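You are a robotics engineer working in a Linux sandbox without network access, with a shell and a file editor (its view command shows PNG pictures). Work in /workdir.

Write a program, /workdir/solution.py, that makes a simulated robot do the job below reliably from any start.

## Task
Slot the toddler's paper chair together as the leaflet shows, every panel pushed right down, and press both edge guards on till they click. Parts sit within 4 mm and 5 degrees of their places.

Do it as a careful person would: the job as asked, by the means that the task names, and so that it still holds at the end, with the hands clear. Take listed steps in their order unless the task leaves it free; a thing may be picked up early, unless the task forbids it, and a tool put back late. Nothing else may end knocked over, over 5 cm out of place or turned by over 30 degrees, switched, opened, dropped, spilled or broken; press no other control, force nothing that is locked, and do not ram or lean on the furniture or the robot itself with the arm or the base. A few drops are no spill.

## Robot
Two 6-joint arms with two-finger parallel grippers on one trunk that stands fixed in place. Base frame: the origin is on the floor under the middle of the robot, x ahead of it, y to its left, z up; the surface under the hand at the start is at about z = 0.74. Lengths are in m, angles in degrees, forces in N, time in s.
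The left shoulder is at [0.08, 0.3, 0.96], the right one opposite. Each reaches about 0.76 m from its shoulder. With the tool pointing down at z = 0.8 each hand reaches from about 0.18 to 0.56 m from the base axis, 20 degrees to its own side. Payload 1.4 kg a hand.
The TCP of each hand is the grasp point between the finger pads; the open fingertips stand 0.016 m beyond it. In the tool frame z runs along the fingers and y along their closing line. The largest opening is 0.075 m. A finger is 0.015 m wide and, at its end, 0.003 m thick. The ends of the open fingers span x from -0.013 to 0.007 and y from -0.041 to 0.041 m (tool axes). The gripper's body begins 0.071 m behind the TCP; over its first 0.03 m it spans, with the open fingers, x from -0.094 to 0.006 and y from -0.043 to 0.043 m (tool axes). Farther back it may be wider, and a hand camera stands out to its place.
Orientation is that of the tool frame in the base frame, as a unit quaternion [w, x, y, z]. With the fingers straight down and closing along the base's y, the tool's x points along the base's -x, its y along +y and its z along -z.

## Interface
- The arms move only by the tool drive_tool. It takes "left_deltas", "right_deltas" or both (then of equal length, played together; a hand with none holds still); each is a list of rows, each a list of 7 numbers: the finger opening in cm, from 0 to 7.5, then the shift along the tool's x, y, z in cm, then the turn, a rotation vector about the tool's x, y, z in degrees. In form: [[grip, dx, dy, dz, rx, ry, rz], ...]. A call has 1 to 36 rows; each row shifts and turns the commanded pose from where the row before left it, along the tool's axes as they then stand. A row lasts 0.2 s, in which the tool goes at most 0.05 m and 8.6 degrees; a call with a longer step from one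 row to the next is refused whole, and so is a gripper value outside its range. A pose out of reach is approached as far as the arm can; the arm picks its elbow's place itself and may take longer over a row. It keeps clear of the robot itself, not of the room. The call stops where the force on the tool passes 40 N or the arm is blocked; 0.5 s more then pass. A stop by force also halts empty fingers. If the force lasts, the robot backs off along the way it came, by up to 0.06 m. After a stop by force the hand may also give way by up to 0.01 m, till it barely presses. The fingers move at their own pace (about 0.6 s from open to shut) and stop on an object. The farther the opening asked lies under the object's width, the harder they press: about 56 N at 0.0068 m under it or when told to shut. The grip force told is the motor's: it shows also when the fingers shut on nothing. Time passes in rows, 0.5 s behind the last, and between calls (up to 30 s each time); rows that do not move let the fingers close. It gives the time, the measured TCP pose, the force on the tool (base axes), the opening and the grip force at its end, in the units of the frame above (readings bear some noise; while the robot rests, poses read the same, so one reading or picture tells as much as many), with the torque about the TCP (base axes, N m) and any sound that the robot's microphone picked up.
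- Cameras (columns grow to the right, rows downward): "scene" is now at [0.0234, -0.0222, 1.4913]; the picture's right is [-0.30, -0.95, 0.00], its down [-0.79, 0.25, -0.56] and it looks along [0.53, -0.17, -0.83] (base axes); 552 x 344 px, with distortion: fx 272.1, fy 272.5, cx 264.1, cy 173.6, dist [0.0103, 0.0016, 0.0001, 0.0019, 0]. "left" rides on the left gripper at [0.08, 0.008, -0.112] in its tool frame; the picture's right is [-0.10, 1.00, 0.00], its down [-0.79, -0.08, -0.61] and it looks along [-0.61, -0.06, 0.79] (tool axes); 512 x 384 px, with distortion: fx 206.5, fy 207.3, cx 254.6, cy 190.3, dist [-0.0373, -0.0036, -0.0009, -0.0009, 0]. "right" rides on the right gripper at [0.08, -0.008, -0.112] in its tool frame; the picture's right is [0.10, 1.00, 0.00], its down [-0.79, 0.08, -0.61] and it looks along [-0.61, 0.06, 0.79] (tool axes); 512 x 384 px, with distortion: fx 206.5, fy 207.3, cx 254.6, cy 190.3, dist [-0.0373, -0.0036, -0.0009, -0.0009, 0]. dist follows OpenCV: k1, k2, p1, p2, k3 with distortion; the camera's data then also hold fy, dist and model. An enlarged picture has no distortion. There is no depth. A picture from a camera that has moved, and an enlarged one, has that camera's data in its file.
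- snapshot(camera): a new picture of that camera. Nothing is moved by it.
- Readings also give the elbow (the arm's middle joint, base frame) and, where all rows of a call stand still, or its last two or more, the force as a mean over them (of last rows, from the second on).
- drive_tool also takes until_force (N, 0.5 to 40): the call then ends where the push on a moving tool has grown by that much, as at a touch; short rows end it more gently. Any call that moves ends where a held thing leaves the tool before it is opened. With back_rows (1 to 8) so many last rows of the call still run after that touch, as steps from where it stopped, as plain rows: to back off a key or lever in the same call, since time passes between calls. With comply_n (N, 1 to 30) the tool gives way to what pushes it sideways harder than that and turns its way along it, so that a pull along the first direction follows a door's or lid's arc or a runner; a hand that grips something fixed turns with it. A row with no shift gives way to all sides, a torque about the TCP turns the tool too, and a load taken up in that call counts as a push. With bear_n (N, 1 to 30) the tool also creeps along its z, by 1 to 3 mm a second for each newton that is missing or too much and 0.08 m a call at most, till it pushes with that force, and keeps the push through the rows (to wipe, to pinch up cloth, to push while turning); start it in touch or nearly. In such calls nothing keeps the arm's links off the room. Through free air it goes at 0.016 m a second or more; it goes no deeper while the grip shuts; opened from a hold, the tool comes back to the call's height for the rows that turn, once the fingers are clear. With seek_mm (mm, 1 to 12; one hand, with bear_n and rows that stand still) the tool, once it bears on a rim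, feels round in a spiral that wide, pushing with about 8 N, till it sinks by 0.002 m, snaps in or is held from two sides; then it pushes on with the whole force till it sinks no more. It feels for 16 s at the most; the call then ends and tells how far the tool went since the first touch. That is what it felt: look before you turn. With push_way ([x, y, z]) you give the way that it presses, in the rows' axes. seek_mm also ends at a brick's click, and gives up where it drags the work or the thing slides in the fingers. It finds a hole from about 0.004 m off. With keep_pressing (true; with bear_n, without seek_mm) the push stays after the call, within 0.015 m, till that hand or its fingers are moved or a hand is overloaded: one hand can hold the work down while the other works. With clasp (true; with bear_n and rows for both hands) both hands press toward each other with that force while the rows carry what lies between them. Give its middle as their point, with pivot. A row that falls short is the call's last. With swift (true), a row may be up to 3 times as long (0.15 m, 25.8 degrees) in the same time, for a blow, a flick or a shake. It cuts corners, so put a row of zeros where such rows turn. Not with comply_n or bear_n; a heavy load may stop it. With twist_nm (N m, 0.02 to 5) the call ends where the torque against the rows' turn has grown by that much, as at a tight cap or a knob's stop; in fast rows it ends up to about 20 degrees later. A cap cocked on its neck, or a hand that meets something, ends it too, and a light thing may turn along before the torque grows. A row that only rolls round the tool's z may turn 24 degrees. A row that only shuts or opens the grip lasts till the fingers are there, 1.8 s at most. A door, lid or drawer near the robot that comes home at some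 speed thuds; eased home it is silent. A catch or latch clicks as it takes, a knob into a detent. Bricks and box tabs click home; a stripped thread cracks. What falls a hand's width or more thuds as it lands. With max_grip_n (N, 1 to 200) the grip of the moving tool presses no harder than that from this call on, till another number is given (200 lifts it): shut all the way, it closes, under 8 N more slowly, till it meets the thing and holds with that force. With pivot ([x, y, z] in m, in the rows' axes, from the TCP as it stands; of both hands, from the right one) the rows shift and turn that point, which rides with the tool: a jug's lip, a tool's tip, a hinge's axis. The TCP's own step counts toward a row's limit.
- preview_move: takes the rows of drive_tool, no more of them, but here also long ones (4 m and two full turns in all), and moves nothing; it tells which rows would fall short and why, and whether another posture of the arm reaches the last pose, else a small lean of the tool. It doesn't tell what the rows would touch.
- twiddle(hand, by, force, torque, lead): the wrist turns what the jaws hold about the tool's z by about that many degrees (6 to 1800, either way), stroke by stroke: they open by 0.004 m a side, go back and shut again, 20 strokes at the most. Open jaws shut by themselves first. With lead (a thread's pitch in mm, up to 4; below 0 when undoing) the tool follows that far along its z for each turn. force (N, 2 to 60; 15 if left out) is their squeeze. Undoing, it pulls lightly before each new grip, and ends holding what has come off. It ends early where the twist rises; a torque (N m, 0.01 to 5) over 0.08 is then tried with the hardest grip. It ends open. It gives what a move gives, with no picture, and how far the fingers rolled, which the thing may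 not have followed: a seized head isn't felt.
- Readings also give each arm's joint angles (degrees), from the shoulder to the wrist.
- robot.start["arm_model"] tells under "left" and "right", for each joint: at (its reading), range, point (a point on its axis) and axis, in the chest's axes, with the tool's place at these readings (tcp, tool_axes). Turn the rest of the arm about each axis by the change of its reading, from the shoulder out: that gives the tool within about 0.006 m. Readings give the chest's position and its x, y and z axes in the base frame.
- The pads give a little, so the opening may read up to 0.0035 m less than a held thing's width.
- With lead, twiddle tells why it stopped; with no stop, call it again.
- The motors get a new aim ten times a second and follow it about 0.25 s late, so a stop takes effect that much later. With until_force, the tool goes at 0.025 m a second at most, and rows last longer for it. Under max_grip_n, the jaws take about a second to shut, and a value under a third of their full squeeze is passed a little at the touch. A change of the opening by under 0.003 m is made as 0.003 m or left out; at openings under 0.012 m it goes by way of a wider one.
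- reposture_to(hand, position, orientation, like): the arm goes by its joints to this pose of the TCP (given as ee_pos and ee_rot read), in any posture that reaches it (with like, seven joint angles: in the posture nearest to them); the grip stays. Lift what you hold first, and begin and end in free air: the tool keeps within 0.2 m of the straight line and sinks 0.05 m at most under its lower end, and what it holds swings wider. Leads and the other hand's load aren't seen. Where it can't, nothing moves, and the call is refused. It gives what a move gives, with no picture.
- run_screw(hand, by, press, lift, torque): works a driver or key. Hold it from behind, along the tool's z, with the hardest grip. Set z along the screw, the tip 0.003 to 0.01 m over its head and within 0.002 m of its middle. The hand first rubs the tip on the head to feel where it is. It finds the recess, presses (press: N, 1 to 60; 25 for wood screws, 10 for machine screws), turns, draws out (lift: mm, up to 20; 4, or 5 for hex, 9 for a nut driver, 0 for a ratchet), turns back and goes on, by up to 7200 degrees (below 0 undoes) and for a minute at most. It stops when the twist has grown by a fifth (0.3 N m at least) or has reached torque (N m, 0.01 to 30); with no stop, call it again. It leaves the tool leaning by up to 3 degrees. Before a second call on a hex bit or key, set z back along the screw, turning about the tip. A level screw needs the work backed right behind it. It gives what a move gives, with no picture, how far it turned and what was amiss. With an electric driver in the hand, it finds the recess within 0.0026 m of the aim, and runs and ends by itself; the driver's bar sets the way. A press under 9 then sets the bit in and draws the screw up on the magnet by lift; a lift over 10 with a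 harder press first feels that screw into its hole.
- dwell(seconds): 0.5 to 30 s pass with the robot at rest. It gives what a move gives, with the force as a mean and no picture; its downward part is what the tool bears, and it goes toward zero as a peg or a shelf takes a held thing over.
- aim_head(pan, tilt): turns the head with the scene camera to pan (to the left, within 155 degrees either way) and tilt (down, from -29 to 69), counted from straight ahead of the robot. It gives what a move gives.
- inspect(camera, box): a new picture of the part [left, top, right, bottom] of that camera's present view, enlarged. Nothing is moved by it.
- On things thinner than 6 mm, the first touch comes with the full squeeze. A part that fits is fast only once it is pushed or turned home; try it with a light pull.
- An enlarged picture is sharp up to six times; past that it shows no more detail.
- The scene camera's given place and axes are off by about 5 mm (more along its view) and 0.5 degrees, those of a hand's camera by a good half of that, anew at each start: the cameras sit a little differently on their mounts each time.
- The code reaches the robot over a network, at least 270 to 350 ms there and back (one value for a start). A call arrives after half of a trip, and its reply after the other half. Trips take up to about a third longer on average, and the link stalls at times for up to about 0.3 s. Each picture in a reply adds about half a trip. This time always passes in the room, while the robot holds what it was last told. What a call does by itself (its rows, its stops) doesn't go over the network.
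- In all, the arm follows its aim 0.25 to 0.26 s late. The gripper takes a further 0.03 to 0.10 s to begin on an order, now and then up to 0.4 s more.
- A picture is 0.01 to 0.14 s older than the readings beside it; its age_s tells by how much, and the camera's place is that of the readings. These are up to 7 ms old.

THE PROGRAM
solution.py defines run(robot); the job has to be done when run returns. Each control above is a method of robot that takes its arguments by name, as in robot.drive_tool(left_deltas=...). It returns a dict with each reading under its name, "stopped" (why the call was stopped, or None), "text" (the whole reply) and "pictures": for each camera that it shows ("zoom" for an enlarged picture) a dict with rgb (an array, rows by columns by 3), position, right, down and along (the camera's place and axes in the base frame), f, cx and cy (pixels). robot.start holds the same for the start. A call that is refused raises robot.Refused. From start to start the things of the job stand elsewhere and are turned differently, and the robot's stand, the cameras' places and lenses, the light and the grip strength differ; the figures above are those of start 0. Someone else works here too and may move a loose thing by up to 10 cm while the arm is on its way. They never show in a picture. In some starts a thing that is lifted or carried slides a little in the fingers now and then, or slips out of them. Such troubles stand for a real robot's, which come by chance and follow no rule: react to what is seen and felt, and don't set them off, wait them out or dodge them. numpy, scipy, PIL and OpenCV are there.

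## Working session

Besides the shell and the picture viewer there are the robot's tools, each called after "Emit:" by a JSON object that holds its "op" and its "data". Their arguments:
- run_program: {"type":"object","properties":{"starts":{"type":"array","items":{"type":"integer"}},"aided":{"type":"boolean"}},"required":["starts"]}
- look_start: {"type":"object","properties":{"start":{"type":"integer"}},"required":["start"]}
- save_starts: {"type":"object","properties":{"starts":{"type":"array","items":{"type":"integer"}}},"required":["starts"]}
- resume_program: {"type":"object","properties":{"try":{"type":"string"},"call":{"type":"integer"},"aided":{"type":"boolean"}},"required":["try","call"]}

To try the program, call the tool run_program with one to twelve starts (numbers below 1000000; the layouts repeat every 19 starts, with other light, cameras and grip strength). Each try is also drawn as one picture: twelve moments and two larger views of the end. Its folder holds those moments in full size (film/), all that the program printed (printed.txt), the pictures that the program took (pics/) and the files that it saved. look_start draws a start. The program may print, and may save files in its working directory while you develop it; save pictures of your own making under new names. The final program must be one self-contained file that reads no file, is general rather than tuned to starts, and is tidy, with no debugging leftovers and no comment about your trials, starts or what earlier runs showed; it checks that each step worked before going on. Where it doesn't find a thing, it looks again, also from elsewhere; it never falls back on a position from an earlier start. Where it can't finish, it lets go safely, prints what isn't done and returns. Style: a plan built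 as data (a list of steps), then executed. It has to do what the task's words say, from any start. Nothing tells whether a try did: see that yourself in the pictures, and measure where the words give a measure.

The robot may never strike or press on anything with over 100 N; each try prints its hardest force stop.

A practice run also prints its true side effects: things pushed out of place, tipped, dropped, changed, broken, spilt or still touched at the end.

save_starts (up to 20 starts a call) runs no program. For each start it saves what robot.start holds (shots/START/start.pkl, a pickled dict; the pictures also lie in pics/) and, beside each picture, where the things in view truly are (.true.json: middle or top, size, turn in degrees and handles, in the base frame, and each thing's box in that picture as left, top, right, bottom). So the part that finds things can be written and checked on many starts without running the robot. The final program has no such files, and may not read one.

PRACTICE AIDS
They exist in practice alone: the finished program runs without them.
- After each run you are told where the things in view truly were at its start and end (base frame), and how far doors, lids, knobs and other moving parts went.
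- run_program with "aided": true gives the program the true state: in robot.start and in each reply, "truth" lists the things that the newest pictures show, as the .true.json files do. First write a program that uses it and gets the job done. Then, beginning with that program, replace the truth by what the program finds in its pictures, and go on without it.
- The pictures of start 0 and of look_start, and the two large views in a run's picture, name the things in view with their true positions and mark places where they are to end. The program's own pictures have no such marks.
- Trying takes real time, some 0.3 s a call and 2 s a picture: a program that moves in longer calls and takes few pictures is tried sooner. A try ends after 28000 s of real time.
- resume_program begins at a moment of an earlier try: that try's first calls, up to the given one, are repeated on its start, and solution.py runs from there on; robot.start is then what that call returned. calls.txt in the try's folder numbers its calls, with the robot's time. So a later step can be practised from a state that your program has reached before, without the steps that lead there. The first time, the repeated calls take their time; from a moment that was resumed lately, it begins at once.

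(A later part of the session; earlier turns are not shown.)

```bash
cd /workdir/dev; cat devwrap.py; echo ------; cat x3.py; echo -----; cat x4.py; echo -----; cat dv.py; echo ----; cat build.py; cat t3.py; cat t40.py; cat t22.py
```

```text
# ================================================================ DEV ONLY
import pickle as _pk, time as _tm, base64 as _b64, traceback as _tb, sys as _sys, types as _ty, io as _io
_SH = dict(FRAME=FRAME, BAR=BAR, RIB=RIB, SLAT=SLAT, CHANNEL=CHANNEL, GUARD=GUARD, STAND=STAND, CAMERA_BOOM=CAMERA_BOOM)
_CL = {k: v for k, v in list(globals().items()) if isinstance(v, type) and v.__module__ == Body.__module__}
class _P(_pk.Pickler):
    def persistent_id(s, o):
        if isinstance(o, Shape):
            for k, v in _SH.items():
                if o is v: return 'S' + k
        if isinstance(o, type) and _CL.get(o.__name__) is o: return 'C' + o.__name__
        if isinstance(o, _Rob): return 'R'
    def reducer_override(s, o):
        if type(o) is View:
            d = {k: v for k, v in o.__dict__.items() if k not in ('maps', 'tones', 'rgb')}
            return _blank, (), dict(d, png=cv2.imencode('.png', o.rgb)[1].tobytes())
        return NotImplemented
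def _blank(): return View.__new__(View)
def _set(s, d):
    s.__dict__.update(d); s.rgb = cv2.imdecode(np.frombuffer(s.__dict__.pop('png'), 'u1'), 1); s.maps = {}
    s.tones = cv2.GaussianBlur(np.log(s.rgb.astype(np.float32) + 12), (0, 0), 0.8)
View.__setstate__ = _set
_P.persistent_id0 = _P.persistent_id
_P.persistent_id = lambda s, o: 'B' if o is _blank else _P.persistent_id0(s, o)
def _dumps(o):
    f = _io.BytesIO(); _P(f, 4).dump(o); return f.getvalue()
def _loads(b, rob=None):
    u = _pk.Unpickler(_io.BytesIO(b))
    u.persistent_load = lambda k: _blank if k == 'B' else rob if k == 'R' else _SH[k[1:]] if k[0] == 'S' else _CL[k[1:]]
    return u.load()
class _Rob:
    def __init__(s, robot):
        s.robot, s.start, s.Refused, s.n, s.truth, s.log = robot, robot.start, robot.Refused, 0, robot.start.get('truth'), open('log.pkl', 'ab')
        s.notes = open('notes.txt', 'a')
    def __getattr__(s, name):
        def f(**k):
            s.n += 1
            r = getattr(s.robot, name)(**k)
            if r.get('pictures') and r.get('truth'): s.truth = r['truth']
            c = _DEV.get('cell')
            _pk.dump((s.n, name, k, {a: b for a, b in r.items() if a != 'pictures'}, c and [h.command for h in c.hands]), s.log); s.log.flush()
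            if r.get('stopped') or any(w in r.get('text', '').lower() for w in ('sound', 'click', 'thud', 'leant', 'out of reach', 'slid', 'left the', 'heard')) or 'now the measured' in r.get('text', ''):
                _note('call', s.n, name, [l[:200] for l in r['text'].split('\n') if not l.startswith(('left', 'right', 'chest', 'head', 'clock'))])
            return r
        return f
_DEV = {}
_print0 = print
def print(*a, **k):
    if 'rob' not in _DEV: return _print0(*a, **k)
    _note(*a)
    if not str(a[0] if a else '').startswith('   '): _print0(*a, **k)
def _note(*a):
    r = _DEV['rob']; r.notes.write(' '.join(map(str, a)) + '\n'); r.notes.flush()
def _tw(v): return ' '.join('%.1f' % x for x in v * [1e3, 1e3, 1e3, 57.3, 57.3, 57.3])
_observe0 = Cell.observe
def _observe(s, hand, *a, **k):
    T0, H0, F0 = hand.where(), hand.hold, s.frame.T
    taken = []
    for m in ('hand_view', 'head_view'):
        def g(*a, m=m, **k):
            v = getattr(Cell, m)(s, *a, **k); taken.append(v)
            if m == 'head_view':
                keep = {x: s.__dict__.pop(x) for x in ('hand_view', 'head_view', 'wide')}; rd = s.reading; s.reading = _lite(rd)
                open('obs%03d.pkl' % s.robot.n, 'wb').write(_dumps((s, hand, taken, obs_args)))
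                s.__dict__.update(keep); s.reading = rd
            return v
        setattr(s, m, g)
    obs_args = (a, k)
    try:
        return _observe0(s, hand, *a, **k)
    finally:
        del s.hand_view, s.head_view
        st = [b for b in s.things if b.on is not hand]
        ag = lambda v, b: '%.2f/%d' % agreement(v, b, s.things)
        fo = [hand.load] if hand.load else [a[3]] if len(a) > 3 else [p for p, _ in (a[1] if len(a) > 1 else k.get('loose', ()))]
        _note('obs', s.robot.n, hand.side[0], 'hand', _tw(twist(T0, hand.where())), '| hold', _tw(twist(inverse(H0), inverse(hand.hold))) if hand.load else '',
              '| all', ag(taken[:-1], st), ag(taken[-1:], st), 'part', ag(taken[:-1], fo), ag(taken[-1:], fo), '| fr', _tw(twist(F0, s.frame.T))[:9])
Cell.observe = _observe
def _lite(r): return {k: v for k, v in r.items() if k != 'pictures'}
def _check(cell, tag):
    rd = cell.reading; cell.reading = _lite(rd)
    open('ck_%s.pkl' % tag, 'wb').write(_dumps(cell)); cell.reading = rd
    _note('== checkpoint', tag, 'call', cell.robot.n, 'clock', rd.get('clock'), _tm.strftime('%H:%M:%S'))
def _cell(robot):
    rob = _DEV['rob'] = _Rob(robot)
    if _CK:
        cs = [(_loads(_b64.b64decode(b), rob), n) for b, n in _CK]
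        cell, rob.n = min(cs, key=lambda c: abs(c[0].reading['clock'] - robot.start['clock']) + 100 * sum(np.abs(np.subtract(c[0].reading[k], robot.start[k])).sum() for k in ('left_ee_pos', 'right_ee_pos')))
        cell.reading.update(robot.start)
    else:
        cell = Cell(rob)
    _DEV['cell'] = cell
    return cell
def _rel(cell):
    """truth of the parts in chair axes"""
    cell.head_view(); T = cell.robot.truth
    if not T: return
    f = [t for t in T if 'frame' in t['name']][0]; F = inverse(pose(Z * (f['yaw'] + 90) * DEG, [*f['centre'][:2], .74]))
    places = [s.place[:3, 3] * 1e3 for s in PLAN[1:-1]]; good = []; out = []
    for t in T:
        if not any(k in t['name'] for k in ('bar', 'rib', 'chan', 'slat', 'guard')) or 'yaw' not in t: continue
        p = apply(F, t['centre']) * 1e3; d = min(np.linalg.norm(p - q) for q in places); a = (t['yaw'] - f['yaw'] + 45) % 90 - 45
        if d < 3.6 and abs(a) < 4 and t['tilt'] < 4: good.append(d)
        elif abs(p[1]) < 170 or t['tilt'] > 15: out.append('%s %s %d %d' % (t['name'][-6:], p.round().astype(int), a, t['tilt']))
    print('TRUE in place', len(good), 'worst %.1f' % max(good, default=0), '; off:', out)
def _layout(robot):
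    f = [t for t in robot.start['truth'] if 'frame' in t['name']][0]['centre']
    L = [(.41,-.103),(.572,-.097),(.413,-.021),(.374,.083),(.441,-.021),(.481,.047),(.471,.028),(.448,-.05),(.421,.05),(.566,-.082),(.428,-.059),(.492,-.004),(.414,.015),(.48,.081),(.496,.012),(.475,-.088),(.493,.143),(.444,.027),(.431,.017)]
    return int(np.linalg.norm(np.array(L) - f[:2], axis=1).argmin())
_CK, _CKN = None, 0
------


def run(robot):
    cell=_cell(robot)
    try:
        if not _CK and not cell.beyond: cell.open_view()
        for k in range(getattr(cell,'next',0),len(PLAN)):
            print('   ####',k,PLAN[k].part)
            if not carry_out(cell,PLAN[k]):
                give_up(cell,PLAN[k:]); break
            cell.next=k+1; _check(cell,str(k))
        else: print('done')
    except Exception: print(_tb.format_exc()[-500:])
    _rel(cell)
-----
_DROPS = {2: [('green slat', 1, .06)], 4: [('channel', 3, .08), ('yellow slat', 1, .08)], 6: [('middle rib', 1, .07)], 8: [('front bar', 1, .06), ('red slat', 1, .07)]}
_count = collections.Counter(); _pick0 = pick_up
def pick_up(cell, hand, part, grip):
    _count[part.name] += 1
    for name, nth, h in _DROPS.get(_DEV.get('layout'), ()):
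        if name == part.name and nth == _count[name]:
            hand.take(part, grasp(cell, hand, part, grip)); hand.straight(raised(hand.where(), h), 0.15)
            print('test drop of', name)
            hand.grip(grip.width + .008); hand.opening = 0.0; hand.straight(raised(hand.where(), .1 - h + .01), 0.15); hand.grip(0)
    return _pick0(cell, hand, part, grip)
def run(robot):
    cell=_cell(robot); _DEV['layout']=_layout(robot); failed=[]
    try:
        if not _CK and not cell.beyond: cell.open_view()
        for k in range(getattr(cell,'next',0),len(PLAN)):
            print('   ####',k,PLAN[k].part)
            if failed and (k==len(PLAN)-1 or 'rib' in PLAN[k].part and 'bar' in failed[0]): continue
            if not carry_out(cell,PLAN[k]):
                give_up(cell,PLAN[k:k+1]); failed.append(PLAN[k].part); _rel(cell)
                if len(failed)>2: break
            cell.next=k+1; _check(cell,str(k))
        else: print('done')
    except Exception: print(_tb.format_exc()[-500:])
    _rel(cell)
-----
import glob,pickle,sys,time,json,os
import numpy as np,cv2
np.set_printoptions(precision=3,suppress=True,linewidth=170)
for f in sorted(glob.glob('/workdir/dev/src/[1-9]*.py')): exec(compile(open(f).read(),f,'exec'))
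from mont import mont
def load(n): return pickle.load(open('/workdir/runs/'+n+'.pkl','rb'))
def camT(p): return pose(Rotation.from_matrix(np.array([p['right'],p['down'],p['along']]).T).as_matrix(),p['position'])
def draw(view,bodies,others=(),s=2,gain=1.3,reach=3):
    im=cv2.resize(np.clip(view.rgb[...,::-1]*gain,0,255).astype('u1'),None,fx=s,fy=s,interpolation=cv2.INTER_CUBIC)
    for b in bodies:
        i=seen_edges(view,b,[*bodies,*others])
        if not len(i): continue
        _,_,off,w=edge_offsets(view,b,i,reach)
        A=view.project(apply(b.T,(b.shape.middle-.6*b.shape.half)[i])); B=view.project(apply(b.T,(b.shape.middle+.6*b.shape.half)[i]))
        for a,c,o,k in zip(A,B,off,w):
            cv2.line(im,tuple((((a+.5)*s-.5)*16).astype(int).tolist()),tuple((((c+.5)*s-.5)*16).astype(int).tolist()),(0,255,0) if abs(o)<1.1 and k>.25 else (0,0,255),1,cv2.LINE_AA,4)
    return im
def tpose(t,dyaw=0,z=None):
    c=list(t['centre']); c[2]=c[2] if z is None else z
    return pose([0,0,(t['yaw']+dyaw)*DEG],c)

exec(compile(open('/workdir/dev/devwrap.py').read(),'devwrap','exec'))
Cell.observe=_observe0
loads=_loads; tw=_tw
def obs(run,n):
    """cell, hand, views, (args, kwargs) as they were before that fit"""
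    return _loads(open('/workdir/runs/%s/obs%03d.pkl'%(run,n),'rb').read())
def refit(run,n):
    cell,hand,views,(a,k)=obs(run,n); it=iter(views); cell.hand_view=cell.head_view=lambda *a,**k:next(it)
    T0=hand.where()
    try: cell.observe(hand,*a,**k)
    except Trouble as t: print(t)
    print(run,n,tw(twist(T0,hand.where())),[np.round(agreement([v],[b for b in cell.things if b.on is not hand],cell.things),2) for v in views])
    return cell,hand,views
def logs(run):
    f=open('/workdir/runs/%s/log.pkl'%run,'rb'); o=[]
    while True:
        try: o.append(pickle.load(f))
        except EOFError: return o
----
"""build.py [experiment.py] [runfolder:tag ...]: writes /workdir/solution.py; 'final' = no dev code"""
import sys,glob,base64,re
src=''.join(open(f).read() for f in sorted(glob.glob('/workdir/dev/src/[1-9]*.py')))
a=sys.argv[1:]
if a[0]!='final':
    src+=open('/workdir/dev/devwrap.py').read()
    cks=[]
    for x in a[1:]:
        r,t=x.split(':'); d='/workdir/runs/'+r; n=re.findall(r'== checkpoint %s call (\d+)'%t,open(d+'/notes.txt').read())[-1]
        cks.append((base64.b64encode(open(d+'/ck_%s.pkl'%t,'rb').read()),int(n))); print('resume',r,'at call',n)
    src+="_CK = %r\n"%cks
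    src+=open('/workdir/dev/'+a[0]).read()
open('/workdir/solution.py','w').write(src.rstrip()+'\n')
from dv import *
ims=[]
for a in sys.argv[2:]:
    r,n=a.split(':'); t0=time.process_time(); cell,hand,views=refit(r,int(n)); print(round(time.process_time()-t0,1))
    ims+=[draw(v,cell.things,s=float(sys.argv[1])) for v in views]
mont(ims,2 if float(sys.argv[1])>1.1 else 4)
"""truth changes: t40.py run a b key"""
from dv import *
run=sys.argv[1]; a,b=map(int,sys.argv[2:4]); key=sys.argv[4]; last=[]
for n,name,k,r,cmd in logs(run):
    if n>b: break
    s=[(t['centre'],t['yaw'],t['tilt']) for t in r.get('truth') or [] if key in t['name']]
    new=[x for x in s if not any(np.abs(np.subtract(x[0],y[0])).max()<.0025 and abs(x[2]-y[2])<3 for y in last)]
    if n>=a and new: print(n,name[:6],[(x[0],len(y)) for x,y in k.items() if 'deltas' in x],r.get('clock'),new,r.get('heard') or '')
    last=[y for y in last if not any(np.abs(np.subtract(x[0],y[0])).max()<.0025 for x in new)]+new
from dv import *
run=sys.argv[1]; a,b=map(int,sys.argv[2:4]); side=sys.argv[4] if len(sys.argv)>4 else 'right'
for n,name,k,r,cmd in logs(run):
    if a<=n<=b:
        print(n,name,{x:(len(y) if 'deltas' in x else y) for x,y in k.items()},'grip',k.get(side+'_deltas',[[None]])[-1][0],'t',r.get('clock'),np.array(r.get(side+'_ee_pos',[0])),'F',r.get(side+'_contact_force'),'op',r.get(side+'_opening'),r.get(side+'_gripper_force'),r.get('stopped'))
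        if r.get('truth') and len(sys.argv)>5:
            for t in r['truth']:
                if sys.argv[5] in t['name']: print('      ',t['name'],t['centre'],t.get('yaw'),t.get('tilt'))
```

```bash
cd /workdir/dev; for n in /tmp/m*.txt; do echo "== $n $(wc -l < $n)"; grep -v '^   ' $n | tail -4 | cut -c1-200; done
```

```text
== /tmp/m0.txt 118
done
== /tmp/m1.txt 118
done
== /tmp/m10.txt 118
done
== /tmp/m11.txt 118
done
== /tmp/m12.txt 118
done
== /tmp/m13.txt 117
done
== /tmp/m14.txt 118
done
== /tmp/m15.txt 118
done
== /tmp/m16.txt 118
done
== /tmp/m17.txt 118
done
== /tmp/m18.txt 117
done
== /tmp/m2.txt 116
done
== /tmp/m3.txt 116
done
== /tmp/m4.txt 118
done
== /tmp/m5.txt 118
done
== /tmp/m6.txt 118
done
== /tmp/m7.txt 119
done
== /tmp/m8.txt 116
done
== /tmp/m9.txt 118
done
== /tmp/mdone.txt 1
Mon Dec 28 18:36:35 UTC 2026
== /tmp/mock_all.txt 213
guard: no way is found to bring a guard to its post
Not done: guard, guard, whole chair
=== 18
done
```

```bash
cd /workdir/runs/018_start103; grep -n '####' notes.txt | tr '\n' ' '; echo; awk '/#### 10/,/#### 13/' notes.txt | cut -c1-190
```

```text
1:   #### 0 frame 8:   #### 1 rear bar 24:   #### 2 front bar 51:   #### 3 right rib 66:   #### 4 middle rib 81:   #### 5 left rib 97:   #### 6 channel 113:   #### 7 channel 128:   #### 8 channel 143:   #### 9 channel 158:   #### 10 green slat 180:   #### 11 yellow slat 203:   #### 12 red slat 234:   #### 13 guard 310:   #### 14 guard 385:   #### 15 whole chair 
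   #### 10 green slat
   edge grip 12.0
   meeting 0 -15 [0.38 0.06 1.  ] first [-45.   0.  12.] [ 0.57  0.   -0.82] 5.8 second [30.  0.  0.] [ 0.    0.94 -0.34] 29
obs 342 l hand -0.1 4.7 -2.1 0.0 -0.2 -0.3 | hold  | all 0.82/674 0.86/533 part 0.85/81 0.96/94 | fr -0.6 -0.4
obs 346 l hand -0.0 -0.3 0.3 0.1 -0.1 -0.0 | hold  | all 0.81/538 0.88/493 part 0.83/59 0.96/71 | fr -0.0 0.0 
obs 352 l hand -0.1 -0.7 -0.2 0.0 0.1 0.1 | hold -0.9 -0.4 0.2 0.2 -0.2 -0.0 | all 0.82/593 0.87/467 part 0.80/41 0.76/103 | fr 0.2 0.3 0
obs 355 l hand 1.5 -1.8 -1.1 -0.1 0.1 0.4 | hold -0.1 -0.3 0.0 0.0 0.1 -0.0 | all 0.88/461 0.83/402 part 0.78/40 0.89/18 | fr 0.4 0.5 0
obs 358 r hand 3.8 -2.6 5.6 -0.1 -0.3 -0.3 | hold  | all 0.88/382 0.85/335 part 0.94/70 0.93/14 | fr -0.2 -0.2
obs 361 r hand -0.1 -0.9 0.4 0.1 -0.1 0.0 | hold  | all 0.88/318 0.84/278 part 0.97/69 0.93/14 | fr 0.0 0.1 0
   watch left [-11. 215. 109.] [ -9.  12.  86.  37.  37. -57.] 0.7 20
obs 373 l hand 0.6 -0.4 -1.2 0.0 -0.4 -0.0 | hold  | all 0.84/933 0.82/673 part 0.15/33 0.14/64 | fr 0.0 -0.5 
   measured 0.85 ['0.83/41', '0.88/59', '0.84/57']
obs 381 l hand -0.1 -0.1 -0.1 -0.0 -0.0 0.0 | hold  | all 0.79/942 0.86/639 part 0.49/108 0.53/57 | fr -0.1 -0.0
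   measured 0.83 ['0.81/47', '0.85/68', '0.81/57']
   lowered 50 [ 0.   0.4 57.4  0.7  0.4 -0. ]
   lowered 30 [ 0.9  0.3 28.1 -0.1  0.  -0.1]
   lowered 14 [-1.5  0.4 13.2 -0.3  0.  -0.1]
   drawn [-15.1  -0.7  -6.4] 20
obs 391 l hand -0.3 -0.0 0.2 0.0 0.0 0.0 | hold  | all 0.79/855 0.87/529 part 0.55/150 0.90/89 | fr 0.1 -0.0 
   measured 0.75 ['0.65/57', '0.71/84', '0.84/88']
   seated 0.75 [-0.8 -0.4  0.3  0.3 -0.   0. ]
== checkpoint 10 call 391 clock 560.5 18:49:05
   #### 11 yellow slat
   edge grip 11.5
   meeting 0 -60 [0.38 0.06 1.  ] first [-45.   0.  12.] [ 0.57  0.   -0.82] 3.2 second [30.  0.  0.] [ 0.    0.94 -0.34] 29
obs 395 l hand -0.4 -1.0 -0.0 0.1 -0.0 0.1 | hold  | all 0.80/639 0.82/489 part 0.82/66 0.75/112 | fr -0.1 -0.1
obs 398 l hand 0.0 0.2 -0.0 -0.0 -0.0 -0.1 | hold  | all 0.81/586 0.83/474 part 0.85/67 0.75/104 | fr -0.1 -0.0
obs 403 l hand 0.0 0.5 -0.5 -0.1 0.0 -0.0 | hold -0.8 -0.7 1.0 0.1 -0.1 -0.1 | all 0.79/594 0.88/361 part 0.79/39 0.80/100 | fr -0.1 0.1 
obs 406 l hand 0.1 1.0 -0.4 -0.1 0.1 -0.0 | hold 0.3 -0.4 0.3 -0.1 0.1 -0.2 | all 0.84/463 0.94/229 part 0.85/40 0.98/91 | fr 0.2 0.1 -
obs 409 r hand 7.3 -1.3 -3.6 -0.3 0.2 -0.4 | hold  | all 0.82/405 0.96/258 part 0.92/73 0.95/85 | fr 0.0 -0.2 
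obs 413 r hand 0.5 -0.7 -0.0 0.1 0.1 0.0 | hold  | all 0.90/286 0.97/214 part 0.93/69 0.97/67 | fr 0.0 0.0 -
   watch left [-11. 215. 109.] [ -9.  20.  62.  52.  38. -57.] 0.5 20
obs 424 l hand 1.4 -0.2 -1.7 -0.1 -0.1 -0.1 | hold  | all 0.83/845 0.82/853 part 0.32/31 0.17/59 | fr 0.1 0.4 -
   measured 0.75 ['0.50/30', '0.79/43', '0.84/58']
obs 428 l hand 0.1 0.1 -0.3 0.0 -0.1 0.1 | hold  | all 0.83/870 0.89/805 part 0.73/123 0.81/58 | fr 0.1 0.0 -
   measured 0.86 ['0.83/48', '0.90/73', '0.83/58']
   lowered 50 [-1.1 -1.2 50.1  0.1  0.1  0.1]
   lowered 47 [ 0.5  1.  49.   0.2  0.2 -0.1]
   lowered 30 [-0.2 -0.7 27.7 -0.6 -0.6  0.1]
   lowered 14 [ 1.1  0.3 16.2  0.5  0.4 -0.1]
   drawn [-13.3  -0.9  -7.8] 20
obs 438 l hand -0.2 -0.0 0.1 -0.0 0.0 -0.0 | hold  | all 0.80/918 0.85/730 part 0.61/183 0.95/77 | fr 0.2 -0.1 
   measured 0.88 ['0.81/75', '0.89/105', '0.93/76']
   seated 0.88 [ 1.7 -0.7  0.9 -0.2 -0.  -0. ]
== checkpoint 11 call 438 clock 634.6 18:54:41
   #### 12 red slat
   edge grip 12.0
   meeting 0 -60 [0.38 0.06 1.  ] first [-75.   0.  12.] [ 0.64  0.   -0.77] 3.5 second [0. 0. 0.] [ 0.    0.94 -0.34] 37
obs 442 l hand -0.0 -0.1 0.0 0.1 0.1 0.1 | hold  | all 0.82/617 0.79/427 part 0.85/65 0.71/111 | fr -0.3 -0.2
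obs 446 l hand -0.6 0.2 0.4 0.1 -0.1 0.1 | hold  | all 0.78/569 0.80/415 part 0.84/67 0.73/101 | fr -0.4 -0.2
test drop of red slat
red slat: the red slat slipped out of the left hand
   fallen red slat 50 0.88 [0.376 0.472 0.76 ] 1 [ 0.02  1.   -0.03]
   edge grip 12.0
   meeting 0 15 [0.3 0.  1. ] first [105.   7.   0.] [-0. -1.  0.] 7.9 second [-15.   0.   0.] [ 0.    0.94 -0.34] 38
obs 466 l hand 0.2 4.2 2.9 0.9 -0.9 0.2 | hold  | all 0.79/197 0.83/274 part 0.95/42 0.88/52 | fr -1.1 -1.2
obs 470 l hand -0.3 -0.1 -0.4 -0.1 -0.2 0.0 | hold  | all 0.83/175 0.82/282 part 0.97/40 0.88/49 | fr -0.2 -0.1
obs 473 l hand -0.7 -1.7 -0.1 -0.1 -0.1 0.1 | hold  | all 0.82/125 0.81/257 part 1.00/38 0.86/35 | fr -0.1 0.1 
obs 477 l hand 1.1 -2.6 0.4 -0.1 0.2 -0.4 | hold -1.2 -0.3 1.2 -0.1 0.6 -0.4 | all 0.73/162 0.89/253 part 1.00/34 0.76/17 | fr 0.3 0.5 0
obs 480 l hand 2.3 1.8 -4.1 0.2 1.0 0.5 | hold 1.1 -0.7 -0.5 -0.8 0.3 -0.1 | all 0.98/179 0.87/526 part 0.91/34 0.92/102 | fr 1.0 0.8 0
obs 483 r hand 1.3 -1.4 6.3 0.1 0.1 -0.4 | hold  | all 0.77/652 0.87/586 part 0.73/89 0.91/106 | fr -0.0 -0.1
obs 489 r hand -0.4 -0.5 1.0 0.1 -0.0 0.1 | hold  | all 0.76/560 0.86/535 part 0.74/84 0.88/106 | fr -0.1 0.1 
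   watch left [ -3. 164. 112.] [-17.  52.  42.  63.  16.  92.] 1.2 20
obs 499 l hand -7.1 3.5 -0.7 -0.1 0.3 -0.1 | hold  | all 0.78/1580 0.88/885 part 0.29/17 0.00/25 | fr 0.0 -0.1 
   measured 0.8 ['0.25/4', '0.88/16', '0.83/24']
obs 507 l hand 0.7 -0.2 -0.4 0.1 0.0 0.1 | hold  | all 0.77/1457 0.89/867 part 0.55/38 0.50/24 | fr 0.0 -0.2 
   measured 0.82 ['1.00/13', '0.79/24', '0.75/24']
   lowered 72 [-0.6 -0.5 68.1 -0.4 -0.5  0.1]
   lowered 52 [-1.2  0.6 58.   1.   1.  -0.3]
   lowered 36 [-1.1  0.2 41.5  1.   0.8  0.3]
   lowered 34 [ 2.6  1.1 29.4 -0.7 -0.9 -0.1]
   drawn [-13.   -1.9 -12.6] 21
obs 521 l hand -0.6 -0.3 -0.7 0.1 0.1 -0.1 | hold  | all 0.77/1327 0.82/715 part 0.80/133 0.23/47 | fr -1.5 0.8 
   measured 0.65 ['0.82/56', '0.74/76', '0.33/51']
   seated 0.65 [ 6.2  0.1 -0.5 -0.1 -0.1 -0. ]
== checkpoint 12 call 521 clock 763.4 19:03:54
   #### 13 guard
```

```bash
cd /workdir/runs; for r in 018_start97 018_start103; do echo "=== $r"; awk '/#### 13/,/#### 15/' $r/notes.txt | grep -v '^obs\|fits\|  guard' | cut -c1-150; done
```

```text
=== 018_start97
   #### 13 guard
   move left 0.036 [ 0.   -0.94 -0.34] [-0.115 -0.09   0.168] 40 [0. 0. 1.]
   move right 0.013 [-0.77  0.   -0.64] [ 0.131 -0.12   0.34 ] -180 [ 0. -0.  1.]
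   watch left [ 21. 280. 120.] [ 23.  24.  49.  52.  48. -81.] 2.9 20
   measured 0.7 ['0.88/32', '0.79/33', '0.39/28']
   measured 0.79 ['0.95/20', '0.96/24', '0.48/23']
   measured 0.84 ['0.96/23', '0.96/27', '0.55/20']
   lowered 18 [ 1.2 -1.2 15.2  0.2 -0.5  0. ]
   lowered 15 [-0.4 -0.6 16.  -0.1 -0.   0. ]
   lowered 1 [ 0.2  0.   0.7 -0.1  0.1 -0. ]
   measured 1.0 ['1.00/21', '1.00/24', '0.00/0']
   press on [ 0.6 -1.   1.9 -0.1  0.2 -0.1] [2.0, 0.4, 1.3] 
   press 15 [-0.3 -1.1  3.  -0.2  0.6 -0.1] [0.1, -0.1, 0.0] 
   press 24 [-0.1 -0.2  2.  -0.1  0.3 -0.2] [-2.3, -0.4, -0.7] 
call 749 drive_tool ['heard: snap', 'stops so far: 1', 'stopped in row 12 (right hand): the arm was blocked; the commanded pose is now the measured on
   press 32 [-5.1 -2.7 -0.  -0.1  0.9  0.3] [1.0, 0.2, 0.9] snap
== checkpoint 13 call 752 clock 1096.5 19:34:24
   #### 14 guard
   move left 0.013 [ 0.17 -0.   -0.98] [-0.115  0.09   0.168] 60 [0. 0. 1.]
   move left 0.013 [-0.77  0.   -0.64] [0.131 0.12  0.34 ] -180 [ 0. -0.  1.]
   watch right [ -37. -290.   98.] [ 20.  10.  81.  16.  47. -65.] 3.4 20
   measured 0.95 ['1.00/29', '0.90/29', '0.00/0']
   measured 0.89 ['1.00/26', '0.79/28', '0.00/0']
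   measured 0.86 ['0.96/25', '0.76/25', '0.00/0']
   measured 0.94 ['1.00/24', '0.88/26', '0.00/0']
   lowered 18 [ 0.3 -1.4 13.6 -0.4 -0.2 -0.1]
   lowered 15 [-0.8 -0.8 16.2 -0.1  0.3 -0.1]
   lowered 1 [-2.8  1.2 12.4  0.7  1.3  0.3]
   lowered 1 [-3.   1.1 11.9  0.8  1.6  0.2]
   measured 0.81 ['0.92/26', '0.70/27', '0.00/0']
   lowered 18 [-0.4 -0.2 18.5 -0.  -0.4  0.3]
   lowered 1 [-0.2  1.3  3.   0.3  0.5  0.2]
   measured 0.89 ['1.00/22', '0.80/25', '0.00/0']
   press on [0.3 0.7 4.  0.3 1.9 0.5] [-0.5, 0.4, -0.2] 
   press 15 [-0.3 -0.8  2.7  0.3  2.5  0.7] [-0.4, -0.2, 0.6] 
   press 24 [1.8 0.6 7.3 0.5 2.4 0.5] [0.9, -0.5, 1.3] 
   press 32 [1.9 0.1 2.7 0.  1.7 0.4] [-0.8, 1.0, -0.4] 
call 868 drive_tool ['stops so far: 2', 'stopped in row 12 (left hand): the arm was blocked; the commanded pose is now the measured one']
   press 40 [-6.7  8.   6.6  1.6  3.6  0.3] [0.9, 0.7, 1.2] 
call 869 drive_tool ['stops so far: 3, the hardest at 42 N', 'stopped in row 11 (left hand): the force on the tool passed its limit at 42 N (the readi
   press 48 [-7.1 10.9  8.5  2.6  5.4 -0.1] [0.5, -0.6, 2.7] 
guard: the guard does not click
   fallen yellow slat 2 0.38 [ 0.388 -0.054  0.771] -57 [0.   0.84 0.54]
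   fallen yellow slat 1 0.5 [ 0.547 -0.014  0.77 ] -111 [0.01 0.87 0.5 ]
   fallen yellow slat 0 1.0 [ 0.532 -0.033  0.779] -114 [ 0.   -0.5   0.87]
   fallen green slat 54 0.73 [0.468 0.224 0.759] -6 [ 0.02  1.   -0.04]
   fallen yellow slat 4 0.63 [ 0.478 -0.008  0.896] -85 [0.01 1.   0.1 ]
   fallen yellow slat 2 0.56 [ 0.404 -0.054  0.758] -120 [-0.   -1.   -0.03]
   fallen yellow slat 1 0.8 [ 0.412 -0.059  0.771] -117 [-0.    0.87  0.5 ]
   fallen green slat 58 0.75 [0.468 0.224 0.758] -6 [ 0.02  1.   -0.04]
   fallen green slat 49 0.68 [0.464 0.22  0.769] -6 [ 0.   -0.92  0.39]
   fallen green slat 38 0.77 [0.468 0.224 0.761] -6 [ 0.02  1.   -0.04]
   move left 0.013 [-0.77  0.   -0.64] [0.131 0.12  0.34 ] -180 [ 0. -0.  1.]
   watch right [ -37. -290.   98.] [ 18.  15.  75.  17.  47. -64.] 3.4 20
   measured 0.94 ['1.00/24', '0.88/26', '0.00/0']
   measured 0.87 ['0.86/22', '0.88/25', '0.00/0']
   measured 0.84 ['0.95/21', '0.75/24', '0.00/0']
   measured 0.91 ['1.00/21', '0.83/24', '0.00/0']
guard: the left hand does not come to rest in its place
   fallen yellow slat -2 0.54 [0.376 0.007 0.901] -85 [0.01 1.   0.07]
   fallen yellow slat -4 0.36 [0.55  0.053 0.759] -54 [-0.   -1.    0.04]
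   fallen yellow slat -7 0.38 [0.511 0.041 0.772] -82 [-0.01 -0.88  0.47]
   fallen green slat 50 0.74 [0.469 0.225 0.758] -6 [ 0.02  1.   -0.05]
   fallen yellow slat 0 1.0 [ 0.572 -0.058  0.758] -48 [-0. -1.  0.]
   fallen yellow slat -7 0.6 [ 0.339 -0.039  0.924] -85 [0.02 0.51 0.86]
   fallen green slat 54 0.74 [0.469 0.224 0.758] -6 [ 0.03  1.   -0.04]
   fallen yellow slat 13 0.58 [ 0.479 -0.002  0.897] -84 [-0.01  0.99  0.1 ]
   fallen yellow slat 0 0.58 [ 0.483 -0.045  0.897] -87 [ 0.04 -0.99 -0.1 ]
   fallen green slat 56 0.75 [0.47  0.225 0.758] -6 [ 0.03  1.   -0.04]
   move left 0.013 [-0.77  0.   -0.64] [0.131 0.12  0.34 ] -180 [ 0. -0.  1.]
   watch right [ -37. -290.   98.] [ 18.  15.  75.  17.  46. -64.] 3.4 20
   measured 0.85 ['1.00/25', '0.70/27', '0.00/0']
   measured 0.89 ['0.96/27', '0.83/30', '0.00/0']
   measured 0.92 ['0.96/24', '0.89/27', '0.00/0']
   lowered 1 [-1.1  1.1  2.6  0.1  0.5 -0.1]
   measured 0.88 ['0.96/23', '0.81/26', '0.00/0']
   press on [-0.2  0.8  3.4  0.1  0.6  0.1] [0.0, 0.2, 0.7] 
   press 15 [-0.8 -0.6  3.2 -0.1  0.9  0.5] [0.0, 0.1, 0.1] 
call 1031 drive_tool ['heard: snap', 'stops so far: 3, the hardest at 42 N']
   press 24 [ 0.5 -0.1  2.6  0.1  0.6  0.2] [2.3, -1.1, 0.6] snap
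== checkpoint 14 call 1033 clock 1530.8 20:07:30
   #### 15 whole chair
=== 018_start103
   #### 13 guard
   move left 0.013 [ 0.34 -0.   -0.94] [-0.115 -0.09   0.169] -140 [0. 0. 1.]
   move right 0.013 [-0.87  0.   -0.5 ] [ 0.131 -0.12   0.341] -180 [0. 0. 1.]
   watch left [  0. 257. 130.] [ 19.  28.  39.  64.  47. -82.] 6.2 20
guard: the frame is not where it was
   move right 0.013 [-0.87  0.   -0.5 ] [ 0.131 -0.12   0.341] -180 [0. 0. 1.]
   watch left [  0. 257. 130.] [ 19.  28.  39.  64.  47. -82.] 6.2 20
   measured 0.51 ['0.52/23', '0.50/28', '0.00/0']
   measured 0.19 ['0.30/10', '0.09/11', '0.00/0']
guard: the guard is not seen over its post
   move right 0.013 [-0.77  0.   -0.64] [-0.115 -0.09   0.169] -60 [ 0. -0.  1.]
   move left 0.013 [-0.98  0.   -0.17] [ 0.132 -0.12   0.341] -180 [0. 0. 1.]
   watch right [ -19. -239.   96.] [  2.  19.  63.  44.  30. -80.] 6.1 20
   measured 0.2 ['0.17/6', '0.22/9', '0.00/0']
guard: the guard is not seen over its post
   move left 0.013 [-0.98  0.   -0.17] [ 0.132 -0.12   0.341] -180 [0. 0. 1.]
   watch right [ -11. -272.   41.] [ -7.  22.  72.   9.  16. -38.] 7.0 20
   measured 0.82 ['0.88/17', '0.76/17', '0.00/0']
guard: the guard is not where it was
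   move left 0.013 [-0.98  0.   -0.17] [ 0.132 -0.12   0.341] -180 [0. 0. 1.]
   watch right [ -37. -290.   98.] [ -5.  14.  72.  36.  26. -80.] 7.0 20
   measured 0.75 ['0.71/14', '0.79/14', '0.00/0']
   measured 0.7 ['0.80/15', '0.61/18', '0.00/0']
   lowered 18 [ 0.3  0.4 14.8 -0.2 -0.1  0. ]
   lowered 1 [-0.8  0.8 12.9  1.3  1.2  0.2]
   lowered 1 [-0.7  1.3 12.   1.9  1.5  0.2]
   measured 0.72 ['0.69/13', '0.75/16', '0.00/0']
   lowered 18 [ 0.   1.1 14.2 -0.1 -0.1 -0.1]
   lowered 15 [ 0.5 -0.2 14.  -0.3  0.1 -0. ]
   lowered 1 [-1.   0.  12.6  1.   1.   0.2]
   lowered 1 [-1.3  0.6 12.6  2.1  1.8  0.7]
   measured 0.21 ['0.25/8', '0.18/11', '0.00/0']
guard: the guard is not seen over its post
Not done: guard
TRUE in place 10 worst 2.5 ; off: ['k slat [128  -4 320] 0 0', ' guard [-179 -209   27] 1 90']
== checkpoint 13 call 736 clock 1205.9 19:34:45
   #### 14 guard
   move left 0.013 [ 0.34 -0.   -0.94] [-0.115  0.09   0.169] 60 [-0. -0.  1.]
   move left 0.013 [-0.77  0.   -0.64] [0.132 0.12  0.341] -180 [0. 0. 1.]
   watch right [  -9. -274.   57.] [ 24.  32.  50.  28.  36. -47.] 3.9 20
   measured 1.0 ['1.00/10', '1.00/10', '0.00/0']
   measured 0.39 ['0.29/17', '0.40/20', '0.45/20']
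guard: the guard is not seen over its post
   move left 0.013 [-0.77  0.   -0.64] [0.132 0.12  0.341] -180 [0. 0. 1.]
   watch right [   3. -354.  184.] [  15.   14.   76.   22.   27. -110.] 7.0 20
   measured 0.8 ['0.79/14', '0.81/16', '0.00/0']
   measured 0.36 ['0.31/13', '0.44/16', '0.33/18']
guard: the guard is not seen over its post
   move left 0.013 [-0.77  0.   -0.64] [0.132 0.12  0.341] -180 [0. 0. 1.]
   watch right [   3. -354.  184.] [  14.   15.   73.   23.   25. -109.] 7.0 20
   measured 0.76 ['0.82/11', '0.71/14', '0.00/0']
   measured 0.62 ['0.55/11', '0.71/14', '0.61/23']
   measured 0.65 ['0.71/7', '0.60/10', '0.00/0']
   measured 0.54 ['0.78/9', '0.50/12', '0.45/20']
guard: the left hand does not come to rest in its place
   move left 0.013 [-0.77  0.   -0.64] [0.132 0.12  0.341] -180 [0. 0. 1.]
   watch right [  -9. -274.   57.] [ 23.  33.  49.  28.  35. -46.] 7.9 20
   measured 0.9 ['1.00/5', '0.80/5', '0.00/0']
   measured 0.33 ['0.33/12', '0.27/15', '0.50/6']
guard: the guard is not seen over its post
   move left 0.013 [-0.77  0.   -0.64] [0.132 0.12  0.341] -180 [0. 0. 1.]
   watch right [  -9. -274.   57.] [ 24.  33.  50.  27.  35. -46.] 7.9 20
   measured 1.0 ['1.00/7', '1.00/7', '0.00/0']
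   measured 0.44 ['0.33/15', '0.47/15', '0.53/15']
guard: the guard is not seen over its post
call 939 drive_tool ["stopped in row 2 (left hand): the force on the tool changed by as much as was asked; the commanded pose now lies on the row's li
Not done: guard
TRUE in place 9 worst 2.5 ; off: ['k slat [128  -4 320] 0 0', ' guard [-178 -362   15] -7 90', ' guard [-181 -208   27] 2 90']
== checkpoint 14 call 944 clock 1620.9 20:02:25
   #### 15 whole chair
```

```bash
cd /workdir/dev; awk '/#### 13/,/frame is not/' ../runs/018_start103/notes.txt | grep -v 'fits' | cut -c1-170; python3 t40.py 018_start103 520 640 frame; echo; python3 t40.py 018_start97 835 875 frame;  python3 t40.py 018_start97 835 875 guard; python3 t22.py 018_start97 858 870 left
```

```text
   #### 13 guard
   guard 0.89 [0.262 0.379 0.758] -178 [0. 0. 1.]
   guard 0.91 [0.263 0.331 0.758] -179 [0. 0. 1.]
   move left 0.013 [ 0.34 -0.   -0.94] [-0.115 -0.09   0.169] -140 [0. 0. 1.]
obs 529 l hand -3.0 1.5 1.2 -0.4 -0.5 -0.2 | hold  | all 0.87/330 0.84/194 part 0.90/52 0.80/41 | fr 0.1 0.4 0
obs 534 l hand 0.3 -0.6 0.4 -0.0 0.0 0.2 | hold  | all 0.88/304 0.82/197 part 0.90/52 0.75/40 | fr -0.0 -0.1
obs 546 l hand -2.2 -0.4 1.3 0.4 -0.6 0.1 | hold 0.1 -1.4 -0.4 0.0 0.8 -0.2 | all 0.86/540 0.79/288 part 0.87/46 0.75/32 | fr -0.3 -0.1
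obs 550 l hand -0.1 0.2 0.2 0.0 0.0 -0.0 | hold 0.2 0.2 0.1 -0.1 0.0 0.0 | all 0.84/484 0.79/265 part 0.83/46 0.76/33 | fr -0.0 0.0 
   guard 0.91 [0.262 0.379 0.758] -178 [0. 0. 1.]
   guard 0.88 [ 0.314 -0.045  0.908] -136 [0. 0. 1.]
   move right 0.013 [-0.87  0.   -0.5 ] [ 0.131 -0.12   0.341] -180 [0. 0. 1.]
obs 562 r hand -6.3 3.8 -1.4 0.4 0.5 -0.0 | hold  | all 0.71/1475 0.87/301 part 0.76/103 0.00/0 | fr 0.0 -0.1 
obs 567 r hand -0.4 1.4 -0.3 -0.1 -0.0 -0.2 | hold  | all 0.66/1441 0.87/300 part 0.89/66 0.00/0 | fr -0.1 0.1 
   watch left [  0. 257. 130.] [ 19.  28.  39.  64.  47. -82.] 6.2 20
obs 579 r hand 0.0 0.0 0.0 0.0 0.0 0.0 | hold 0.0 0.0 0.0 0.0 0.0 0.0 | all 0.25/139 0.54/174 part 0.26/50 0.00/0 | fr -0.7 0.0 
guard: the frame is not where it was

868 drive_ [('l', 25)] 1282.4 [([0.43, -0.027, 0.912], -83.0, 0)] 
869 drive_ [('l', 27)] 1285.4 [([0.436, -0.028, 0.912], -84.0, 0)] 
845 drive_ [('l', 1)] 1246.9 [([0.528, 0.112, 1.094], -82.0, 2)] 
846 drive_ [('l', 1)] 1248.0 [([0.528, 0.112, 1.097], -82.0, 2)] 
847 drive_ [('l', 1)] 1249.1 [([0.531, 0.111, 1.094], -82.0, 3)] 
856 drive_ [('l', 1)] 1258.0 [([0.53, 0.114, 1.105], -82.0, 3)] 
861 drive_ [('l', 1)] 1263.4 [([0.53, 0.112, 1.083], -82.0, 3)] 
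866 drive_ [('l', 17)] 1274.1 [([0.528, 0.112, 1.087], -82.0, 4)] 
867 drive_ [('l', 21)] 1279.2 [([0.527, 0.112, 1.082], -82.0, 3)] 
868 drive_ [('l', 25)] 1282.4 [([0.538, 0.106, 1.087], -82.0, 5), ([0.575, -0.131, 1.081], 97.0, 0)] 
869 drive_ [('l', 27)] 1285.4 [([0.539, 0.103, 1.089], -82.0, 7), ([0.579, -0.134, 1.081], 96.0, 0)] 
870 drive_ [('l', 4)] 1288.7 [([0.528, 0.101, 1.12], -84.0, 1)] 
871 drive_ [('l', 2)] 1290.7 [([0.539, 0.1, 1.144], -83.0, 7)] 
873 drive_ [('l', 17)] 1300.7 [([0.203, 0.611, 0.998], -22.0, 36)] 
858 drive_tool {'left_deltas': 1} grip 0.0 t 1260.2 [0.519 0.113 1.115] F [-0.2, 0.5, 0.1] op 0.0123 51.9 None
859 drive_tool {'left_deltas': 1} grip 0.0 t 1261.2 [0.52  0.113 1.115] F [-1.0, 1.1, -1.1] op 0.0123 51.9 None
860 drive_tool {'left_deltas': 1} grip 0.0 t 1262.3 [0.52  0.113 1.107] F [2.4, -2.1, 0.8] op 0.0123 52.2 None
861 drive_tool {'left_deltas': 1} grip 0.0 t 1263.4 [0.52  0.111 1.091] F [-0.5, 0.4, -0.2] op 0.0123 52.2 None
862 snapshot {'camera': 'right'} grip None t None [0] F None op None None None
863 inspect {'camera': 'right', 'box': [231, 26, 436, 179]} grip None t None [0] F None op None None None
864 inspect {'camera': 'scene', 'box': [143, 72, 294, 165]} grip None t None [0] F None op None None None
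865 drive_tool {'left_deltas': 15} grip 0.0 t 1269.9 [0.521 0.112 1.09 ] F [-0.4, -0.2, 0.6] op 0.0123 51.7 None
866 drive_tool {'left_deltas': 17} grip 0.0 t 1274.1 [0.519 0.111 1.094] F [0.9, -0.5, 1.3] op 0.0123 51.8 None
867 drive_tool {'left_deltas': 21} grip 0.0 t 1279.2 [0.519 0.111 1.09 ] F [-0.8, 1.0, -0.4] op 0.0123 52.4 None
868 drive_tool {'left_deltas': 25} grip 0.0 t 1282.4 [0.528 0.104 1.093] F [0.9, 0.7, 1.2] op 0.0123 51.6 stopped in row 12 (left hand): the arm was blocked; the commanded pose is now the measured one
869 drive_tool {'left_deltas': 27} grip 0.0 t 1285.4 [0.528 0.101 1.095] F [0.5, -0.6, 2.7] op 0.0123 51.9 stopped in row 11 (left hand): the force on the tool passed its limit at 42 N (the readings are from after the stop); the commanded pose is now the measured one
870 drive_tool {'left_deltas': 4, 'until_force': 20} grip 0.0 t 1288.7 [0.519 0.101 1.128] F [-0.2, 0.1, -0.8] op 0.0123 51.9 None
```

```bash
cd /workdir/dev; awk '/#### 13/,/#### 15/' ../runs/018_start99/notes.txt | grep -v 'fits\|fallen' | cut -c1-170 | head -30; cat t28.py; cat sim.py | head -120
```

```text
   #### 13 guard
   guard 0.93 [0.274 0.259 0.756] -138 [ 0. -1.  0.]
   guard 0.87 [0.277 0.31  0.758] -169 [0. 0. 1.]
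guard: no way is found to bring a guard to its post
   guard 0.93 [0.274 0.26  0.756] -138 [ 0. -1.  0.]
   guard 0.87 [0.276 0.311 0.758] -169 [0. 0. 1.]
guard: no way is found to bring a guard to its post
   guard 0.93 [0.274 0.26  0.756] -138 [ 0. -1.  0.]
   guard 0.87 [0.277 0.312 0.758] -170 [0. 0. 1.]
guard: no way is found to bring a guard to its post
   guard 0.94 [0.274 0.261 0.756] -137 [ 0. -1.  0.]
   guard 0.87 [0.277 0.312 0.758] -169 [0. 0. 1.]
guard: no way is found to bring a guard to its post
   guard 0.94 [0.274 0.261 0.756] -138 [ 0. -1.  0.]
   guard 0.87 [0.277 0.312 0.758] -169 [0. 0. 1.]
guard: no way is found to bring a guard to its post
Not done: guard
TRUE in place 1 worst 3.0 ; off: ['ss bar [-109    3  112] 0 1', 'ss bar [ 17 165   3] 4 90', 'k slat [105  -3 253] 0 1', 'k slat [127  -4 307] 0 1', 'hannel [-108    3  
== checkpoint 13 call 688 clock 1028.8 19:19:23
   #### 14 guard
   guard 0.93 [0.274 0.261 0.756] -138 [ 0. -1.  0.]
   guard 0.87 [0.277 0.312 0.758] -169 [0. 0. 1.]
guard: no way is found to bring a guard to its post
   guard 0.93 [0.274 0.261 0.756] -138 [ 0. -1.  0.]
   guard 0.87 [0.277 0.312 0.758] -170 [0. 0. 1.]
guard: no way is found to bring a guard to its post
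   guard 0.94 [0.273 0.261 0.756] -138 [ 0. -1.  0.]
   guard 0.87 [0.276 0.312 0.758] -169 [0. 0. 1.]
guard: no way is found to bring a guard to its post
   guard 0.94 [0.273 0.261 0.756] -137 [ 0. -1.  0.]
"""guard planning alone, for all sign choices"""
from sim import *
import io,contextlib
for n in map(int,sys.argv[1:]):
    c=new(n)
    with contextlib.redirect_stdout(io.StringIO()): g=best_frame_pose(c,[s for s in PLAN if s.place is not None])
    if g is not None: c.frame.T=g
    prefill(c,3); open('/tmp/cell%d.pkl'%n,'wb').write(b'')
    gs=[b for b in c.things if b.shape is GUARD]; out=[]
    for i,guard in enumerate(gs):
        T=guard.T
        for flip in ((0,1) if abs(T[2,2])<.5 else (0,)):
            guard.T=T@pose(X*np.pi*flip)
            r=''
            for st in PLAN[-3:-1]:
                try:
                    h,grip,w,rest=plan_guard_move(c,guard,st.place); r+='%s%d%s'%(h.side[0],w*1e3,'P' if rest[2,3]>.3 else 's')+' '
                except Trouble: r+='FAIL '
            out.append('%s %s %d %s: %s'%('lie' if abs(T[2,2])<.5 else 'up',(T[:2,3]*1e3).round().astype(int),heading(T)/DEG,(apply(inverse(c.stand.T),T[:3,3])[:2]*1e3).round().astype(int),r))
        guard.T=T
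    print(n,' | '.join(out),flush=True)
"""kinematic mock, no vision"""
from dv import *
import dv
class Mock:
    class Refused(Exception): pass
    def __init__(s,n):
        s.start=pickle.load(open(f'/workdir/shots/{n}/start.pkl','rb')); s.n=n
        s.truth=json.load(open(f'/workdir/shots/{n}/pics/000_scene.true.json'))['things']
        s.r=dict(s.start,text='',stopped=None); s.clock=0; s.told=dict(left=1,right=1); s.calls=0; s.width=lambda h:0
        s.T={h:pose(Rotation.from_quat([*s.r[h+'_ee_rot'][1:],s.r[h+'_ee_rot'][0]]).as_matrix(),s.r[h+'_ee_pos']) for h in('left','right')}
    def drive_tool(s,left_deltas=(),right_deltas=(),**k):
        s.r=dict(s.r); s.clock+=.85+.2*max(len(left_deltas),len(right_deltas)); s.calls+=1
        for h,rows in(('left',left_deltas),('right',right_deltas)):
            assert len(rows)<=36
            for r in rows:
                assert np.linalg.norm(r[1:4])<=5 and np.linalg.norm(r[4:])<=8.6 and 0<=r[0]<=7.5,r
                if 'until_force' in k: s.clock+=max(0,np.linalg.norm(r[1:4])/2.5-.2)
                s.T[h]=s.T[h]@pose(np.radians(r[4:]),np.array(r[1:4])/100); s.r[h+'_opening']=r[0]/100 or (s.width(h) if s.told[h] else s.r[h+'_opening']); s.told[h]=r[0]
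            q=Rotation.from_matrix(s.T[h][:3,:3]).as_quat(); s.r[h+'_ee_pos']=s.T[h][:3,3].copy(); s.r[h+'_ee_rot']=[q[3],*q[:3]]
        return s.r
    def __getattr__(s,n): return lambda **k:s.r
def survey(c):
    if c.beyond: return
    c.wide=Body("v",None,shift([.03,0,1.49]))
    g=lambda n:[t for t in c.robot.truth if n in t['name']]
    c.frame.T=tpose(g('frame')[0],90,.74); b=dict(min(g('bar'),key=lambda t:t['centre'][1])); b['yaw']=(b['yaw']+90)%180-90
    M=tpose(b,0,.74)@shift([0,.119,0])@inverse(c.stand.T)
    for m in c.group(c.stand): m.T=M@m.T
    for t in g('channel'):
        t=dict(t); t['yaw']=(t['yaw']+90)%180-90; c.things.append(Body('channel',CHANNEL,tpose(t)@pose(X*t['tilt']*DEG*(-1 if t['centre'][1]>c.frame.T[1,3]-.3 else 1))))
    for t in g('guard'): c.things.append(Body('guard',GUARD,tpose(t,90)@pose(X*t['tilt']*DEG*np.random.default_rng(int(t['yaw'])+200).choice([-1,1])),'green'))
    c.beyond=c.unknown_ground()
def observe(c,hand,*a,**k):
    c.robot.clock+=1.5
    hand.offsets.learn(hand.joints(),hand.read(),spread(1,.2)); return []
def patch():
    Cell.wide=None
    Cell.survey=survey; Cell.observe=observe; dv.agreement=lambda *a,**k:(1,100); dv.match=lambda *a:1; dv.find_guards=lambda c:c.waiting("guard")
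def new(n):
    patch(); m=Mock(n); c=Cell(m)
    def width(h):
        T=m.T[h]; o=[b for b in c.things if b.shape not in(FRAME,STAND)]
        b=min(o,key=lambda b:clearance(T[None,None,:3,3],np.zeros(1),[b])[0]); y=abs(inverse(b.T)[:3,:3]@T[:3,1])
        return getattr(c,h).last_grip.width-.001
    m.width=width; c.open_view(); c.survey(); return c
def prefill(cell,slats=0):
    chans=sorted([b for b in cell.things if b.shape is CHANNEL],key=lambda b:-b.T[1,3])
    plan=[(cell.named(n),in_chair(x,0,109,90)) for n,x in(('rear bar',BAR_X[1]),('front bar',BAR_X[0]))]
    plan+=[(cell.named(n),in_chair(-33.5,y,119)) for n,y in zip(('right rib','middle rib','left rib'),RIB_Y)]
    plan+=[(b,in_chair(x,0,133.5,90)) for b,x in zip(chans,CHANNEL_X[::-1])]
    plan+=[(cell.named(n+' slat'),in_chair(x,0,f+10,-90)) for n,x,f in zip(('green','yellow','red'),SLAT_X,SLAT_FOOT)][:slats]
    for p,T in plan: p.T=cell.frame.T@T; p.on=cell.frame
def why(hand,T,opening,obs):
    q,room=hand.offsets.reading(T); P,j=hand.offsets.true(q); balls=hand_balls(opening); balls[balls[:,2]>-.03,3]-=.008
    links,radii=hand.arm.link_balls(j); rid=carried(P,balls)
    own=np.linalg.norm(rid[:,::3,None]-links[:,None,:7],axis=3)-balls[::3,3,None]-radii[:7]
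    o=[(b.name,k,round(c*1e3)) for b in obs for k,c in (('h',clearance(rid,balls[:,3],[b])[0]),('l',clearance(links,radii,[b])[0])) if c<.015]
    print('q',(q[0]/DEG).round(),'room',room.round(),'own',round(own.min()*1e3+10),np.unravel_index(own.argmin(),own.shape)[1:],o)
Cell.measure=lambda c,hand,*a:(observe(c,hand),1)[1]
_push=Hand.push
Hand.push=lambda h,f:(_push(h,f),setattr(h.cell,'heard','snap'))
Cell.named=lambda c,n:next(b for b in c.things if b.name==n)
Cell.head_view=lambda *a:None
```

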